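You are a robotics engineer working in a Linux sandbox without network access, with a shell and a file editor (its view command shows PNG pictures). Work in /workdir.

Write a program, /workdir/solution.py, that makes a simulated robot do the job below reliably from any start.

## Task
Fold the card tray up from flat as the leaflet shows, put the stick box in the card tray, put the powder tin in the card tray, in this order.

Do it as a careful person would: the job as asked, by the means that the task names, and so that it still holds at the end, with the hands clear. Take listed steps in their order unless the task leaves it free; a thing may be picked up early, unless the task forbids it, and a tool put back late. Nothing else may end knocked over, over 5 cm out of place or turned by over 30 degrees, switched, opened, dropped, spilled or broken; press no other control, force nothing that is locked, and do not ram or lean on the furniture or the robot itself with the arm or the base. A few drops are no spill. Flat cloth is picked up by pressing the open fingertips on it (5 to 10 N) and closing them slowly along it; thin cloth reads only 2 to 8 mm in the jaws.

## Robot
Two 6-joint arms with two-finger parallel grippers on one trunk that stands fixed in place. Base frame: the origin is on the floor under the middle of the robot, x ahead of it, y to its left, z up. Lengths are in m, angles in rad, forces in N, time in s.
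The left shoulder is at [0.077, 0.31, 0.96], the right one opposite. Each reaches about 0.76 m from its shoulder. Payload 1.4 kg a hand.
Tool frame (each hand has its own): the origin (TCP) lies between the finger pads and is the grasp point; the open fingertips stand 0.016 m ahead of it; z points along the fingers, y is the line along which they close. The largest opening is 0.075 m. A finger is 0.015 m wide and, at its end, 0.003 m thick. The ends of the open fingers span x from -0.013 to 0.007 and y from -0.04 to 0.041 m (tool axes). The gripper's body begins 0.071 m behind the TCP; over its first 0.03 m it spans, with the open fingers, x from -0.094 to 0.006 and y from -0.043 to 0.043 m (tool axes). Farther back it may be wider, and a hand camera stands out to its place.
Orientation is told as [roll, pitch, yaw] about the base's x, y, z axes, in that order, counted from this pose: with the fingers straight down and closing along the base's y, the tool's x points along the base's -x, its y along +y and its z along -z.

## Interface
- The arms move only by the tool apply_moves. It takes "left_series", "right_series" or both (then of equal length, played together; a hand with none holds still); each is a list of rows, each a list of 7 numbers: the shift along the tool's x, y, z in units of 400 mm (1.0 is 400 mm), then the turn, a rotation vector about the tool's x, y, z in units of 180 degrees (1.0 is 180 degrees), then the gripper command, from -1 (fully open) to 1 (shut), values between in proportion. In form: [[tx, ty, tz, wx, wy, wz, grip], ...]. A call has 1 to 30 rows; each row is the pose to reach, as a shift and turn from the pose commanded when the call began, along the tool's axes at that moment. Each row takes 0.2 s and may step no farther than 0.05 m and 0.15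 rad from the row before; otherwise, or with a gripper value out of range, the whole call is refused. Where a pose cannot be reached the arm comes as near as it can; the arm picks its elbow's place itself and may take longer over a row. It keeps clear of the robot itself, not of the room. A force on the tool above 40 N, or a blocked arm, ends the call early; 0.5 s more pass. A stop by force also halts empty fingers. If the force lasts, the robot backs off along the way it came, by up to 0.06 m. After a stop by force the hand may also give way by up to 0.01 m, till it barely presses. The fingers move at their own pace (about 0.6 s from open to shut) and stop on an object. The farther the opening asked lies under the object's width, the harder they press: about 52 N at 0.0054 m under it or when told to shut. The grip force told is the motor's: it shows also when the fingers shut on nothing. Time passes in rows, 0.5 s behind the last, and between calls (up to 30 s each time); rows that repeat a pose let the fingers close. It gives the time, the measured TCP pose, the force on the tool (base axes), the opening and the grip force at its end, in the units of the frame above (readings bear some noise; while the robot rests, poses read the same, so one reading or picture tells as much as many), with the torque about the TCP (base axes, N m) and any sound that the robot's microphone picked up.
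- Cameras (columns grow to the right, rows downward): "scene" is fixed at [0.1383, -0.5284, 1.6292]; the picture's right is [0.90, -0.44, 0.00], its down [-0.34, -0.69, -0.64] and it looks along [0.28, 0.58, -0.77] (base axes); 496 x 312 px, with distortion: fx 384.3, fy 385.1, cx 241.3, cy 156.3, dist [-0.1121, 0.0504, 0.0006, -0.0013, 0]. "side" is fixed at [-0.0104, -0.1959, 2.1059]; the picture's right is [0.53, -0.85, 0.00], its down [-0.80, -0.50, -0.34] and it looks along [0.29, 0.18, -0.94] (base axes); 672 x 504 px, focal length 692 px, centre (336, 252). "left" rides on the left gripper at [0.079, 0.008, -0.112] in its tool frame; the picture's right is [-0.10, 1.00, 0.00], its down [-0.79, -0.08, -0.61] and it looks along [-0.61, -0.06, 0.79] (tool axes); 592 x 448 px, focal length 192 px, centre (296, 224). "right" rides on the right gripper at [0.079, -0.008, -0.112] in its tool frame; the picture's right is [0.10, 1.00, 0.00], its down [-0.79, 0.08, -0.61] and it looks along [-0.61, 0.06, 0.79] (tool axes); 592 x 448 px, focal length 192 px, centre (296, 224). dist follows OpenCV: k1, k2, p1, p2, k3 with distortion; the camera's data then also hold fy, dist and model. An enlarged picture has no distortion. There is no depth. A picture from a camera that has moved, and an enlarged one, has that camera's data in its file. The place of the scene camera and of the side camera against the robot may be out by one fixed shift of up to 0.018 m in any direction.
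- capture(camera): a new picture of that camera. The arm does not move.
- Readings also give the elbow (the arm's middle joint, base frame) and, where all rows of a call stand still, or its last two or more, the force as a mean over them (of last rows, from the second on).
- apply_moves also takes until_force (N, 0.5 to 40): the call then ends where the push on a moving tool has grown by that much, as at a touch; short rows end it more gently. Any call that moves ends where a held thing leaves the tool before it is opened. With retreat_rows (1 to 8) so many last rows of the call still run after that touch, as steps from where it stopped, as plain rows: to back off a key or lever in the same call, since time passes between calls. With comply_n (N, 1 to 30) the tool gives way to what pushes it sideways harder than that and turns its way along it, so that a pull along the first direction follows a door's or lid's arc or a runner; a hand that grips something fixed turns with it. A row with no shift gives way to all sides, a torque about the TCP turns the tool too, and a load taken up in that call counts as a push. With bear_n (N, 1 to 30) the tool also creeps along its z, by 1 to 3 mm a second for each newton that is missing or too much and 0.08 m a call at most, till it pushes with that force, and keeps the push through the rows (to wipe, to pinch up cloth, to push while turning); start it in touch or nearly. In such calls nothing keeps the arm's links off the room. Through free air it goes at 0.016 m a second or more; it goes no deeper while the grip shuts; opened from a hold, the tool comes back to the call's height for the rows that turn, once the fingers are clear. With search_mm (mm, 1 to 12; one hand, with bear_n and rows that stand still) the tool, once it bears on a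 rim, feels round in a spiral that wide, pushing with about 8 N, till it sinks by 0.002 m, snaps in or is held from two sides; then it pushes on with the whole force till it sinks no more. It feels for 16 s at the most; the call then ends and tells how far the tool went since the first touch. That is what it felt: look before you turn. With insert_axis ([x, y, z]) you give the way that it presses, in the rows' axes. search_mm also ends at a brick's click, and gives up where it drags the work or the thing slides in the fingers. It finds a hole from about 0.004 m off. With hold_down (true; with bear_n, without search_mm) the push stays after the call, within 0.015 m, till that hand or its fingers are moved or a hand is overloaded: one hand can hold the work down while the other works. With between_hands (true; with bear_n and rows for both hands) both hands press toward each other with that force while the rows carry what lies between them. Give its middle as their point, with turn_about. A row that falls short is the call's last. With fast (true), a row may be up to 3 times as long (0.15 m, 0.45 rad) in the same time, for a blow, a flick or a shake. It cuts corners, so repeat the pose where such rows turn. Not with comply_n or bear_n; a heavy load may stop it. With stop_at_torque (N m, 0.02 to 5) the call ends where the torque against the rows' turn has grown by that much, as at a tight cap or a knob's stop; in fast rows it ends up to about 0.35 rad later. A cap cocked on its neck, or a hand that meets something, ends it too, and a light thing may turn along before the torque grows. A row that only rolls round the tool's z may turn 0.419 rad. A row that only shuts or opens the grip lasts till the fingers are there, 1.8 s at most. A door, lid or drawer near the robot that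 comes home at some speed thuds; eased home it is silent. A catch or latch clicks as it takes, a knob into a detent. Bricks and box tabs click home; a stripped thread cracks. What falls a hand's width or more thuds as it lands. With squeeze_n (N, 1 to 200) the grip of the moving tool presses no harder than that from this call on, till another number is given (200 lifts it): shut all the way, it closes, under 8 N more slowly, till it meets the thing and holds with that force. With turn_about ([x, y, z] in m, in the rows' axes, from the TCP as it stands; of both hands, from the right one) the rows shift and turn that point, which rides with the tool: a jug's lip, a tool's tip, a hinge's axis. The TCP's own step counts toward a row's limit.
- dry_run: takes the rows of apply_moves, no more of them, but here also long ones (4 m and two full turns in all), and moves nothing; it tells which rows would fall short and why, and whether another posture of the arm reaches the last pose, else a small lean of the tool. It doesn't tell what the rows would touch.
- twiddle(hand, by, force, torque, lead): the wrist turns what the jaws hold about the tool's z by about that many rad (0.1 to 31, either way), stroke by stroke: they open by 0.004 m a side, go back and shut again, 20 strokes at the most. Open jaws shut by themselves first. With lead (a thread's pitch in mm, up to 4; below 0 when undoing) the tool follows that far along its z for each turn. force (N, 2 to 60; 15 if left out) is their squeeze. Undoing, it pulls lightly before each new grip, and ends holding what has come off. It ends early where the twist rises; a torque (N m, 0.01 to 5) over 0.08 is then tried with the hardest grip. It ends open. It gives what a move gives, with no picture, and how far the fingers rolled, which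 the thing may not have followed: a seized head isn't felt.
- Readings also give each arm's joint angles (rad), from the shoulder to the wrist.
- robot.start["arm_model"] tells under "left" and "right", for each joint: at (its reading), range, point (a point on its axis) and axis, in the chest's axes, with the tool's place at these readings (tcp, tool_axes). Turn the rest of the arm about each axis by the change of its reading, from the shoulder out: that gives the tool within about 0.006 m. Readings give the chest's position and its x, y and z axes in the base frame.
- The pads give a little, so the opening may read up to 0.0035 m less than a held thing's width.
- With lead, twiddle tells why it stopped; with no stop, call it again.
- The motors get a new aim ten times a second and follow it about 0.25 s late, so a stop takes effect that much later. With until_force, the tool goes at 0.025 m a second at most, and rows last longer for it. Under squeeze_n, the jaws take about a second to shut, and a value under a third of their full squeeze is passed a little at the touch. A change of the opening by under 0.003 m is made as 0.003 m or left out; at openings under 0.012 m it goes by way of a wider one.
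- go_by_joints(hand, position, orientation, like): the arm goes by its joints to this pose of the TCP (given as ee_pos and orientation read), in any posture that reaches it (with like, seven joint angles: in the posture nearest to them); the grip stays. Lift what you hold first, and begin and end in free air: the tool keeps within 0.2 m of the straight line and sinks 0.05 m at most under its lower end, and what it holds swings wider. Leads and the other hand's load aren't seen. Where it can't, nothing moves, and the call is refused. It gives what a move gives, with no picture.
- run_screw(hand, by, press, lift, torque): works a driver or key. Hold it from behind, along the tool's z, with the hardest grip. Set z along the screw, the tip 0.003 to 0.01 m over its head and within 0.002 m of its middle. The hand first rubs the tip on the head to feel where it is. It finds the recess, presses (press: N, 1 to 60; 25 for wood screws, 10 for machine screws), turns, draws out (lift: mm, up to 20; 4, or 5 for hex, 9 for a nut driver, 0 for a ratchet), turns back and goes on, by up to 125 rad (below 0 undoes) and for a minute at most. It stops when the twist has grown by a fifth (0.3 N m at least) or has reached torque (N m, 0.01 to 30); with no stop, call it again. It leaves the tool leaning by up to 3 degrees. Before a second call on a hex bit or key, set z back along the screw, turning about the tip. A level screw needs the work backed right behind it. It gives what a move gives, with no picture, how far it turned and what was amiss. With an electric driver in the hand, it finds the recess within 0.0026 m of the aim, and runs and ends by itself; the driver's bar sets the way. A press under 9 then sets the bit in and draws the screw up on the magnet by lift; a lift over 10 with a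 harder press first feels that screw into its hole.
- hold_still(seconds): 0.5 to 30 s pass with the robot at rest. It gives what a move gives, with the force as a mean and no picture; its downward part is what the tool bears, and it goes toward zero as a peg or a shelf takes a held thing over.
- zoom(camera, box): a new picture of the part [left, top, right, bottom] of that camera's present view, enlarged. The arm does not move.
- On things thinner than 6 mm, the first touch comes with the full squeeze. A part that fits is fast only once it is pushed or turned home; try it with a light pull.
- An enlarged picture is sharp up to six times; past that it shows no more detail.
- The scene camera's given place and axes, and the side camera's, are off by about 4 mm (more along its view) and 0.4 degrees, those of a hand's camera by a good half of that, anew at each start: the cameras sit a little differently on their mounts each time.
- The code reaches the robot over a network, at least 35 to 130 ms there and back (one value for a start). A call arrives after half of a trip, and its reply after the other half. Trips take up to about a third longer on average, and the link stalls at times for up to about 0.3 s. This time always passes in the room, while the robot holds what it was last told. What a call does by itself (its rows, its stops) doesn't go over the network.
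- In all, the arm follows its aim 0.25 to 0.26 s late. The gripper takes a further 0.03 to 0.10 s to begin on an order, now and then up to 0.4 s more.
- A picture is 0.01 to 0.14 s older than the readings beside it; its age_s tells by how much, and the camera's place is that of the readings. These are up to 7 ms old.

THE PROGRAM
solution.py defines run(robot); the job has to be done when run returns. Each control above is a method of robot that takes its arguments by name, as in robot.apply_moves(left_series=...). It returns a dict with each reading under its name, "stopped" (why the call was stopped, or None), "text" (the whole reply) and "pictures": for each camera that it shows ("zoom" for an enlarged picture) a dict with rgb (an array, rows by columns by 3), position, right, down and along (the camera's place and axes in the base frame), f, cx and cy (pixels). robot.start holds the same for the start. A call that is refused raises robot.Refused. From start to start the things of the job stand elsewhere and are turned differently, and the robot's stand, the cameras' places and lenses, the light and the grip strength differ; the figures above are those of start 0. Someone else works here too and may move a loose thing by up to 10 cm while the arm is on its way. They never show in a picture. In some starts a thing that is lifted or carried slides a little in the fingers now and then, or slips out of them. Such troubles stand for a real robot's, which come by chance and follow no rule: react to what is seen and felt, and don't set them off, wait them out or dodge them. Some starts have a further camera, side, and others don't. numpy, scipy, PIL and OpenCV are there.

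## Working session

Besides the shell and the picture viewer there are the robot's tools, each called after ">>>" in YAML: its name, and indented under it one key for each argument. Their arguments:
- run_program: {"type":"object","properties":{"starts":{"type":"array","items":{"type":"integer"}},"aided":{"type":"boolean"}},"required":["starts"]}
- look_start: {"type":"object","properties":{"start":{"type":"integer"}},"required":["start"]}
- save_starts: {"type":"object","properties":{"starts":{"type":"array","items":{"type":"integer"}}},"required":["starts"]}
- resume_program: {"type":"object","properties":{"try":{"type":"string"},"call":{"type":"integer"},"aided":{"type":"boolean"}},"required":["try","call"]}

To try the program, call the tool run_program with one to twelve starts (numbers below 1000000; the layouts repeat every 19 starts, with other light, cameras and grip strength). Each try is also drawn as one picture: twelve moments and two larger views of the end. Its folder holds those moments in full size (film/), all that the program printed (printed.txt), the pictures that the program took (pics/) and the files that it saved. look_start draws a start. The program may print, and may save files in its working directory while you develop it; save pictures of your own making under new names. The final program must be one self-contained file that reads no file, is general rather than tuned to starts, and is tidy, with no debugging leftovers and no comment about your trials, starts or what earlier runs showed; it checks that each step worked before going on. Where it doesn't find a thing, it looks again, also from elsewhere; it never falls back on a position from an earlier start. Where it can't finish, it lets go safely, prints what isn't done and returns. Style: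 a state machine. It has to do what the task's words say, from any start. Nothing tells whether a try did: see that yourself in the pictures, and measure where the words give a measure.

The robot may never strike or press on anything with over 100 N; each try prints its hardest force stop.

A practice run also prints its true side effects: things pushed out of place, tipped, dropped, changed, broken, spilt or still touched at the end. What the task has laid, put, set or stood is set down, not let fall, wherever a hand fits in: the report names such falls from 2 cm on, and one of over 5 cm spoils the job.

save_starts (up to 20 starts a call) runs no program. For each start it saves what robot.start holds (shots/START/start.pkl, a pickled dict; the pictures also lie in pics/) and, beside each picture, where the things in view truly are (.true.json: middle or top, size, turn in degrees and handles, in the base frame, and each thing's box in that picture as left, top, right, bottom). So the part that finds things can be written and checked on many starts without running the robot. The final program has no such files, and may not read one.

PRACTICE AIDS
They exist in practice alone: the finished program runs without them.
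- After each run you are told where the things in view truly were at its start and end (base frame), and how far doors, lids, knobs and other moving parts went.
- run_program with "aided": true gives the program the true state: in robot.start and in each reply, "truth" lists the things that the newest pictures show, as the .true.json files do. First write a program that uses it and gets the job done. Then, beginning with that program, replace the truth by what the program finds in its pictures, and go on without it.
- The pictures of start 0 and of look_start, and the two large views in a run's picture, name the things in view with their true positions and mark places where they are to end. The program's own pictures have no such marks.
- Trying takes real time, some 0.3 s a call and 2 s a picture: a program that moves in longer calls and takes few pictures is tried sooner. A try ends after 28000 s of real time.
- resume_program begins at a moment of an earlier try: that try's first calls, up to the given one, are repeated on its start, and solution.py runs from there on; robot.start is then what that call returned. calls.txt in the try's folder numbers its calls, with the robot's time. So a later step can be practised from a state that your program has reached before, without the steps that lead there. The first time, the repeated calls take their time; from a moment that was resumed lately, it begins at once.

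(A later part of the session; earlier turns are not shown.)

```bash
cd /workdir && wc src/*.py && cat src/e_job.py
```

```text
  345  2103 15359 src/a_geom.py
  492  4010 28069 src/c_plan.py
  465  3365 26319 src/d_sight.py
  439  2124 20726 src/e_job.py
  109   589  6948 src/y_truth.py
 1850 12191 97421 total
# ---------------------------------------------------------------------------------- the hands

CRAMPED = -12


class Hands:
    """Carries out plans: one hand pins or holds the tray while the other makes a stroke."""

    def __init__(self, arms, world, eyes):
        self.arms, self.world, self.eyes = arms, world, eyes
        self.holder = self.hold = None
        self.begun = []

    def goal(self, hand, way):
        return goal_of(self.world.tray, way, self.eyes.error(hand, goal_of(self.world.tray, way)))

    def move(self, hand, ways):
        arms, rows = self.arms, []
        for number, way in enumerate(ways, 1):
            rows += arms.line(rows[-1] if rows else arms.goal[hand], self.goal(hand, way), way.pace)
            if way.wait or number == len(ways):
                arms.play(hand, rows)
                rows = []
            if way.wait:
                arms.call('hold_still', seconds=way.wait)

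    @staticmethod
    def parking(hand):
        return Goal(vec(0.28, -0.34 * END[hand], 0.94), stance(-30 * END[hand]), 0)

    def lookouts(self, hand):
        """Poses from which the hand's camera overlooks the table; the last one lies beside the tray."""
        side = vec(1, -END[hand], 1)
        yield Goal(side * (0.27, 0.17, 1.0), DOWN, OPEN)
        yield Goal(side * (0.35, 0.2, 1.0), stance(0, -12 * U), 0)
        yield Goal(side * (0.37, 0.36, 1.0), stance(0, -12 * U), 0)
        yield Goal(self.world.tray.pos * (0.7, 1, 1) + side * (0.12, 0.28, 0.21), stance(0, -20 * U), 0)

    def room(self, hand, q, opening):
        """How freely, in mm, an arm would stand at these joint angles, with the other one where it is."""
        other, balls = self.arms.goal[OTHER[hand]], arm_balls(hand, q, opening)
        standing = arm_balls(OTHER[hand], joints(OTHER[hand], other.pos, other.rot), other.opening)
        return np.min([self.world.clearance(balls, self.world.obstacles()), own_room(q, balls), 1000 * arm_gap(balls, standing)], 0)

    def travel(self, hand, goal):
        """Through free air, by the joints: straight there if that is clear, else by a detour up or to its side.

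        The fingers keep their opening as long as a wall could be between them.
        """
        start, park, routes = self.arms.goal[hand], self.parking(hand), []
        detours = [[g._replace(pos=g.pos + (0, -END[hand] * aside, up)) for g in (start, goal)] for aside, up in ((0, 0.04), (0.16, 0.04))]
        for via in [[], detours[0], [park]] + [[first, park, last] for (first, _), (_, last) in itertools.product(detours, detours)]:
            knots = [within_range(joints(hand, g.pos, g.rot)) for g in (start, *via, goal)]
            q = np.vstack([np.linspace(a, b, math.ceil(np.linalg.norm(b - a) / 0.07) + 2)[1:]
                           for a, b in zip(knots, knots[1:])])
            room = self.room(hand, q, goal.opening)
            routes.append((room.min(), q))
            if room.min() >= min(room[0], room[-1], ROOMY) - 2:
                break
        q = max(routes, key=lambda route: route[0])[1]
        among_walls = min(self.world.tray.pos[2] + 0.085, goal.pos[2] - 0.005)
        self.arms.play(hand, [Goal(pos, rot, (start if pos[2] < among_walls else goal).opening) for pos, rot in zip(*limbs(hand, q)[2:])])
        self.arms.anchor(hand)

    def park(self, hand):
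        self.arms.squeeze[hand] = FIRM
        if math.dist(self.arms.goal[hand].pos, self.parking(hand).pos) > 0.001:
            self.travel(hand, self.parking(hand))

    def height(self, hand):
        return 1000 * (self.arms.goal[hand].pos - self.world.tray.pos)[2] + self.eyes.error(hand)[2]

    def let_go(self, hand, aside=0 * Z):
        """Eases off, sets down and releases what it holds, rises clear of the walls and parks."""
        arms = self.arms
        if hand == self.holder:
            self.holder = self.hold = None
        arms.nudge(hand)
        if arms.holds(hand) and arms.opening(hand) > 18:
            with contextlib.suppress(Trouble):
                arms.nudge(hand, Z * min(0, 20 - self.height(hand)), pace=4)
        if arms.holds(hand):
            arms.nudge(hand, aside, min(OPEN, arms.opening(hand) + 48 + 2 * np.linalg.norm(aside)), 4)
            arms.call('hold_still', seconds=0.5)
        with contextlib.suppress(Trouble):
            arms.nudge(hand, Z * max(0, 105 - self.height(hand)))
        self.park(hand)

    def unpin(self):
        if self.holder:
            self.let_go(self.holder)
            self.eyes.expect()

    def pin(self, hand, way):
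        if hand != self.holder or not same_hold(way, self.hold):
            self.unpin()
            self.park(OTHER[hand])
            gripping = way.at[2] > 20
            light = way._replace(force=0 * Z, opening=50 if gripping else way.opening, pace=12)
            self.hover(hand, light._replace(at=way.at * vec(1, 1, 0) + 85 * Z))
            if gripping:
                self.move(hand, [light, light._replace(opening=0, wait=0.5)])
                if not self.arms.holds(hand):
                    raise Trouble('the fingers missed the wall')
            else:
                self.move(hand, [light._replace(at=way.at + 12 * Z), light._replace(pace=2)])
                way = way._replace(at=way.at + self.arms.held_up(hand))
            self.eyes.expect()
        self.holder, self.hold = hand, way
        self.move(hand, [way])

    def hover(self, hand, way):
        """Goes to a way in free air, and follows the tray till it is seen to lie as thought."""
        tray = self.world.tray
        for _ in range(4):
            goal = self.goal(hand, way)
            self.travel(hand, goal)
            self.eyes.look(hand)
            if math.dist(tray.pos, self.world.tray.pos) > 0.03:
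                break
            if math.dist(self.goal(hand, way).pos, goal.pos) < 0.008:
                return
        raise Trouble('the tray is not where it was')

    def begin(self, plan):
        """Pins the tray and brings the working hand to its stroke's second way. Gives that hand."""
        self.begun = [way for way in (plan.ways[0], plan.pin) if way]
        if plan.room < CRAMPED:
            raise Trouble('there is no room for the hands')
        if plan.pin:
            self.pin(OTHER[plan.hand], plan.pin)
        else:
            self.unpin()
            self.park(OTHER[plan.hand])
        self.hover(plan.hand, plan.ways[0])
        self.move(plan.hand, plan.ways[:2])
        self.eyes.look(plan.hand)
        return plan.hand

    def work(self, plan):
        self.move(self.begin(plan), plan.ways[2:])

    def grip(self, hand, ways):
        """Follows ways that shut on a wall. When it turns in the jaws, the robot may stop as if it were lost."""
        shut = [way.opening for way in ways].index(0)
        try:
            self.move(hand, ways[:shut + 1])
        except Slipped:
            if self.holder:
                self.move(self.holder, [self.hold])
            self.move(hand, [ways[shut]])
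        if not self.arms.holds(hand):
            raise Trouble('the fingers missed the wall')
        self.move(hand, ways[shut + 1:])

    def inspect(self, hand):
        """Takes a thorough look at the tray from before its end, as near the middle as the other arm allows."""
        def merit(way):
            room = self.room(hand, joints(hand, *self.goal(hand, way)[:2]), 0)
            return min(room, ROOMY) - (abs(way.at[0]) + way.at[1] + way.at[2]) / 20

        ways = [Way(vec(END[hand] * u, v, z), stance(90, -lean * V), 0) for u in (60, 90, 120, 150, 190, 230)
                for v, lean in ((-55, 18), (0, 12), (50, 4)) for z in (145, 200)]
        self.travel(hand, self.goal(hand, max(ways, key=merit)))
        self.eyes.look(hand, thoroughly=True)
        self.park(hand)

    def check(self, hand, folds):
        """Sees whether a stroke has left these folds."""
        self.eyes.expect(folds)
        self.inspect(hand)


# ---------------------------------------------------------------------------------- the job

class Job:
    """A state machine: each state is a method, and what is seen after it decides on the next."""

    TRIES = 6

    def __init__(self, robot):
        self.arms, self.world = Arms(robot), World()
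        self.eyes = Eyes(self.arms, self.world)
        self.hands = Hands(self.arms, self.world, self.eyes)
        self.cleared, self.seated, self.set_down, self.attempt = set(), set(), set(), 0

    def run(self):
        state, visits = self.next_state(), Counter()
        while state and visits[state] < self.TRIES * (4 if state == (self.recover,) else 1):
            self.attempt = visits[state]
            visits[state] += 1
            self.hands.begun = []
            try:
                state[0](*state[1:])
                state = self.next_state()
            except Trouble as trouble:
                print(f'{state[0].__name__}: {trouble}')
                self.world.failed += self.hands.begun * isinstance(trouble, Blocked)
                state = (self.recover,)
        self.finish()

    def varied(self, *values):
        """A step that has to be done again is done a little differently."""
        return values[self.attempt % len(values)]

    def next_state(self):
        world, folds = self.world, self.world.folds
        if world.bench is None:
            return self.survey,
        if not world.folded():
            for name in world.in_the_way(world.bench):
                if name not in self.cleared:
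                    return self.clear_away, name
            if min(folds['wall', -1], folds['wall', 1]) < CREASED:
                return self.crease_walls,
            if apart(world.tray, world.bench) > 40:
                return self.move_tray,
        for sv in (-1, 1):
            if folds['wall', sv] < 74:
                return self.fold_wall, sv
        for su in (1, -1):
            if not world.latched(su):
                for sv in (-1, 1):
                    if folds['ear', su, sv] < (74 if folds['outer', su] < 30 else 60):
                        return self.fold_ear, su, sv
                return (self.raise_end if folds['outer', su] < 30 else self.roll_end), su
            if su not in self.seated:
                return self.seat_end, su
        if not self.packed(BOX) or not self.packed(TIN) and world.packing_place(TIN).pos[0] > 66:
            return self.pack, BOX
        return None if self.packed(TIN) else (self.pack, TIN)

    def packed(self, name):
        return name in self.set_down and self.world.inside(name)

    def survey(self):
        """Finds the blank, the leaflet, the table's edges and the two things, and chooses where to fold."""
        arms, world, eyes = self.arms, self.world, self.eyes
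        sights = []
        for lookouts in zip(*map(self.hands.lookouts, HANDS)):
            for hand, lookout in zip(HANDS, lookouts):
                arms.play(hand, arms.line(arms.goal[hand], lookout, 30))
            sights += [eyes.look(hand) for hand in HANDS]
            if len(sights) > 2:
                world.things[LEAFLET], world.rims = find_leaflet(sights, world.tray)[1], find_rims(sights, world.tray)
                if all(eyes.locate(name, sights, 0.6) for name in SIZES):
                    return world.choose_bench()
        raise Trouble('the box or the tin is not to be seen')

    def clear_away(self, name):
        self.carry(name, packing=False)
        self.cleared.add(name)

    def crease_walls(self):
        """Lifts the blank against one pinned wall and lays it down by the other, which creases both."""
        world, hands = self.world, self.hands
        plans = {sv: world.plan(lift_strokes(sv, world.folds, self.varied(6, 4, 8)), WALL_PINS[-sv], [lifted_floor(world.tray, sv)])
                 for sv in (1, -1) if lift_gap(world.tray, sv) > 0.005 - 0.003 * self.attempt}
        sv = max(plans, key=lambda side: plans[side].score, default=None)
        if sv is None or plans[sv].room < 8 - 3 * self.attempt and apart(world.tray, world.lifting_place()) > 15:
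            return self.slide_blank()
        hand, ways = plans[sv].hand, plans[sv].ways
        hands.move(hands.begin(plans[sv]), ways[2:4])
        table = self.arms.held_up(hand)
        self.eyes.expect({('wall', -sv): 0})
        hands.grip(hand, [way._replace(at=way.at + table) for way in ways[4:]])
        hands.unpin()
        grip = ways[-1]._replace(force=0 * Z, wait=0)
        hinge = vec(grip.at[0], -sv * FLOOR_V, 30)
        hands.move(hand, [grip._replace(at=hinge + 2 * FLOOR_V * swung(sv * V, Z, angle)) for angle in (35, 20, 0)])
        self.eyes.expect({('wall', sv): 90, ('wall', -sv): 28}, 15)
        self.drag(hand, sv, 50)

    def slide_blank(self):
        world, place = self.world, self.world.lifting_place()
        plan = world.plan(slide_strokes(world.in_tray(place).pos))
        self.hands.work(plan)
        world.tray = between(world.tray, place, 0.8)
        self.eyes.expect(slide=30)
        self.hands.check(plan.hand, {})

    def move_tray(self):
        plan = self.world.plan(drag_strokes(self.world.folds))
        sv = int(np.sign(plan.ways[-1].at[1]))
        rest = self.world.folds['wall', sv]
        self.hands.grip(self.hands.begin(plan), plan.ways[2:])
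        self.eyes.expect({('wall', sv): 90}, 15)
        self.drag(plan.hand, sv, rest)

    def drag(self, hand, sv, rest):
        """Slides the tray to the bench by the wall in this hand, which recoils as it springs back to `rest`."""
        arms, world, eyes = self.arms, self.world, self.eyes
        recoil = (90 - rest) / 2.2 * sv * world.bench.rot[:, 1]
        self.hands.inspect(OTHER[hand])
        for _ in range(3):
            start, held, rows = world.tray, arms.goal[hand], []
            bench = world.bench._replace(pos=world.bench.pos * (1, 1, 0) + start.pos * Z + recoil / 1000)
            for share in np.linspace(0, 1, math.ceil(apart(start, bench) / 8) + 1):
                place = between(start, bench, share)
                spin = place.rot @ start.rot.T
                goal = Goal(place.pos + spin @ (held.pos - start.pos), spin @ held.rot, 0)
                q = joints(hand, goal.pos, goal.rot)
                room = own_room(q, arm_balls(hand, q, 0))
                if rows and room < min(rows[0][2] - 1, 12):
                    break
                rows.append((goal, place, room))
            if len(rows) < 4:
                break
            world.tray = rows[-1][1]
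            eyes.expect(slide=20)
            arms.play(hand, [goal for goal, _, _ in rows])
            self.hands.inspect(OTHER[hand])
        self.hands.let_go(hand, recoil)
        self.hands.check(hand, {('wall', sv): rest})

    def fold_wall(self, sv):
        """The first look is along the wall: from before the tray, a high back wall and a low one look alike."""
        world = self.world
        swept = [block for angle in (90, 115, 145) for block in panel_blocks(world.tray, world.folds | {('wall', sv): angle}).values()]
        plan = world.plan(wall_strokes(sv, world.folds), FLOOR_PINS, swept)
        self.hands.grip(self.hands.begin(plan), plan.ways[2:])
        self.eyes.expect({('wall', sv): 85, ('ear', -1, sv): -10, ('ear', 1, sv): -10})
        self.eyes.look(plan.hand, thoroughly=True)
        self.hands.inspect(plan.hand)

    def fold_ear(self, su, sv):
        angle = self.world.wall_angle()
        strokes = ear_strokes(su, sv, self.world.folds | {('wall', sv): angle}, 148)
        plan = self.world.plan(strokes, wall_grips([sv], angle), held=self.hands.hold)
        self.hands.work(plan)
        self.hands.check(plan.hand, {('ear', su, sv): 86})

    def raise_end(self, su):
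        """The holding hand tips the tray a little, so that a finger gets under the flat end flap."""
        hands = self.hands
        plan = self.world.plan(raise_strokes(su), wall_grips((-1, 1), self.world.wall_angle()), held=hands.hold)
        hand = hands.begin(plan)
        level, tip, pivot = plan.pin._replace(force=0 * Z, pace=6), turn(-su * V * math.radians(4)), -su * FLOOR_U * U
        hands.move(OTHER[hand], [level, level._replace(at=pivot + tip @ (level.at - pivot) + 12 * Z, stance=tip @ level.stance)])
        hands.move(hand, plan.ways[2:3])
        hands.move(OTHER[hand], [level, plan.pin])
        hands.move(hand, plan.ways[3:])
        hands.check(hand, dict(zip(FLAPS[su], (50, 17, 2))))

    def roll_end(self, su):
        """After the pinch, the fingers slide down the double wall in a light grip, which sinks the tabs."""
        hands = self.hands
        plan = self.world.plan(roll_strokes(su, self.world.folds), wall_grips((-1, 1), 90), held=hands.hold)
        hand, pinch, clicks = plan.hand, plan.ways[-1]._replace(wait=0.5), self.arms.clicks
        self.seated.discard(su)
        hands.work(plan)
        self.arms.squeeze[hand] = GENTLE
        hands.move(hand, [pinch, pinch._replace(force=-10 * Z), pinch._replace(force=-15 * Z)])
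        hands.let_go(hand)
        hands.check(hand, dict(zip(FLAPS[su], (90, 82, 97) if self.arms.clicks > clicks else (52, 55, 60))))

    def seat_end(self, su):
        plan = self.world.plan(seat_strokes(su))
        self.hands.work(plan)
        self.hands.check(plan.hand, {})
        self.seated.add(su)

    def pack(self, name):
        self.set_down.discard(name)
        self.carry(name, packing=True)
        self.set_down.add(name)

    def carry(self, name, packing):
        """Picks a thing up, sets it down and looks for it there. If it slips out, it is taken to lie under the hand."""
        arms, world, hands = self.arms, self.world, self.hands
        plan = self.approach(name, packing)
        hand, thing = plan.hand, world.things[name]
        arms.squeeze[hand] = GENTLE
        hands.move(hand, plan.ways[:3])
        if arms.opening(hand) < 15:
            raise Trouble(f'the fingers missed the {name}')
        try:
            hands.move(hand, plan.ways[3:4])
            hands.travel(hand, hands.goal(hand, plan.ways[4]))
            if world.folded():
                self.eyes.look(hand)
            hands.move(hand, plan.ways[4:])
        finally:
            world.things[name] = thing._replace(pos=arms.pose(hand)[0] * (1, 1, 0) + thing.pos * Z)
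        self.seek(name, hand)
        hands.park(hand)

    def approach(self, name, packing):
        """Follows a thing till it is seen to lie under the open hand. Gives the plan for carrying it."""
        world, hands, reached = self.world, self.hands, None
        hands.unpin()
        for _ in range(5):
            plan = world.plan_carry(name, packing)
            if plan.room < CRAMPED:
                raise Trouble(f'the {name} is out of reach')
            above = hands.goal(plan.hand, plan.ways[0])
            if reached and reached[0] == plan.hand and math.dist(above.pos, reached[1]) < 0.012:
                return plan
            hands.park(OTHER[plan.hand])
            hands.travel(plan.hand, above)
            self.seek(name, plan.hand)
            reached = plan.hand, above.pos
        raise Trouble(f'the {name} does not stay in one place')

    def seek(self, name, hand):
        """Looks for a thing from where this hand is, then with both hands from the lookouts."""
        view = self.eyes.view(hand)
        if self.eyes.locate(name, [(view, view.camera(self.eyes.error(hand)))], 0.13):
            return
        sights = []
        for lookouts in zip(*map(self.hands.lookouts, HANDS)):
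            for each, lookout in zip(HANDS, lookouts):
                self.hands.travel(each, lookout._replace(opening=0))
            sights += [self.eyes.look(each) for each in HANDS]
            if self.eyes.locate(name, sights, 0.5):
                return
        raise Trouble(f'the {name} is not to be seen')

    def recover(self):
        """Frees both hands, the working one first, and looks at the tray afresh."""
        if self.world.bench is not None:
            for hand in sorted(HANDS, key=lambda each: each == self.hands.holder):
                self.hands.let_go(hand)
            fast = self.world.fast_folds()
            self.eyes.expect({hinge: angle for hinge, angle in self.world.folds.items() if not fast.get(hinge)}, 15)
            for hand in HANDS:
                self.hands.inspect(hand)

    def finish(self):
        for hand in HANDS * (self.world.bench is not None):
            with contextlib.suppress(Trouble):
                self.hands.let_go(hand)
        undone = [f'the {name} is not in the tray' for name in SIZES if not self.packed(name)]
        undone = ['the tray is not folded'] * (not self.world.folded()) + undone
        print('Not done: ' + '; '.join(undone) if undone else 'Done.')


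def run(robot):
    Job(robot).run()
```

```bash
cd /workdir && cat runs/080_start68/out.txt | cut -c1-260 | head -80
```

```text
0 survey | W 0 0 @[539 -36] 29 
8 clear_away stick box | W 0 0 @[539 -36] 29 
 42 left hand out of reach, approached as far as the arm can row 18 (row 18: the arm would meet the robot's body; short by 0.015 m and 0.035 rad)
35 slide_blank room 2 l [-100 -79]30[0 0] TROUBLE 42 the left arm stopped short: out of reach | W 0 0 @[374 36] 29
35 slide_blank room 2 l [-100 -79]30[0 0] TROUBLE 42 the left arm stopped short: out of reach | W 0 0 @[374 36] 29
42 recover TROUBLE 51 the left camera does not find the tray | W 0 0 @[374 36] 28
51 recover TROUBLE 60 the left camera does not find the tray | W 0 0 @[374 36] 28
60 recover TROUBLE 69 the left camera does not find the tray | W 0 0 @[374 36] 28
69 recover TROUBLE 78 the left camera does not find the tray | W 0 0 @[374 36] 28
END 78 sim 188 real 217 cpu 58
```

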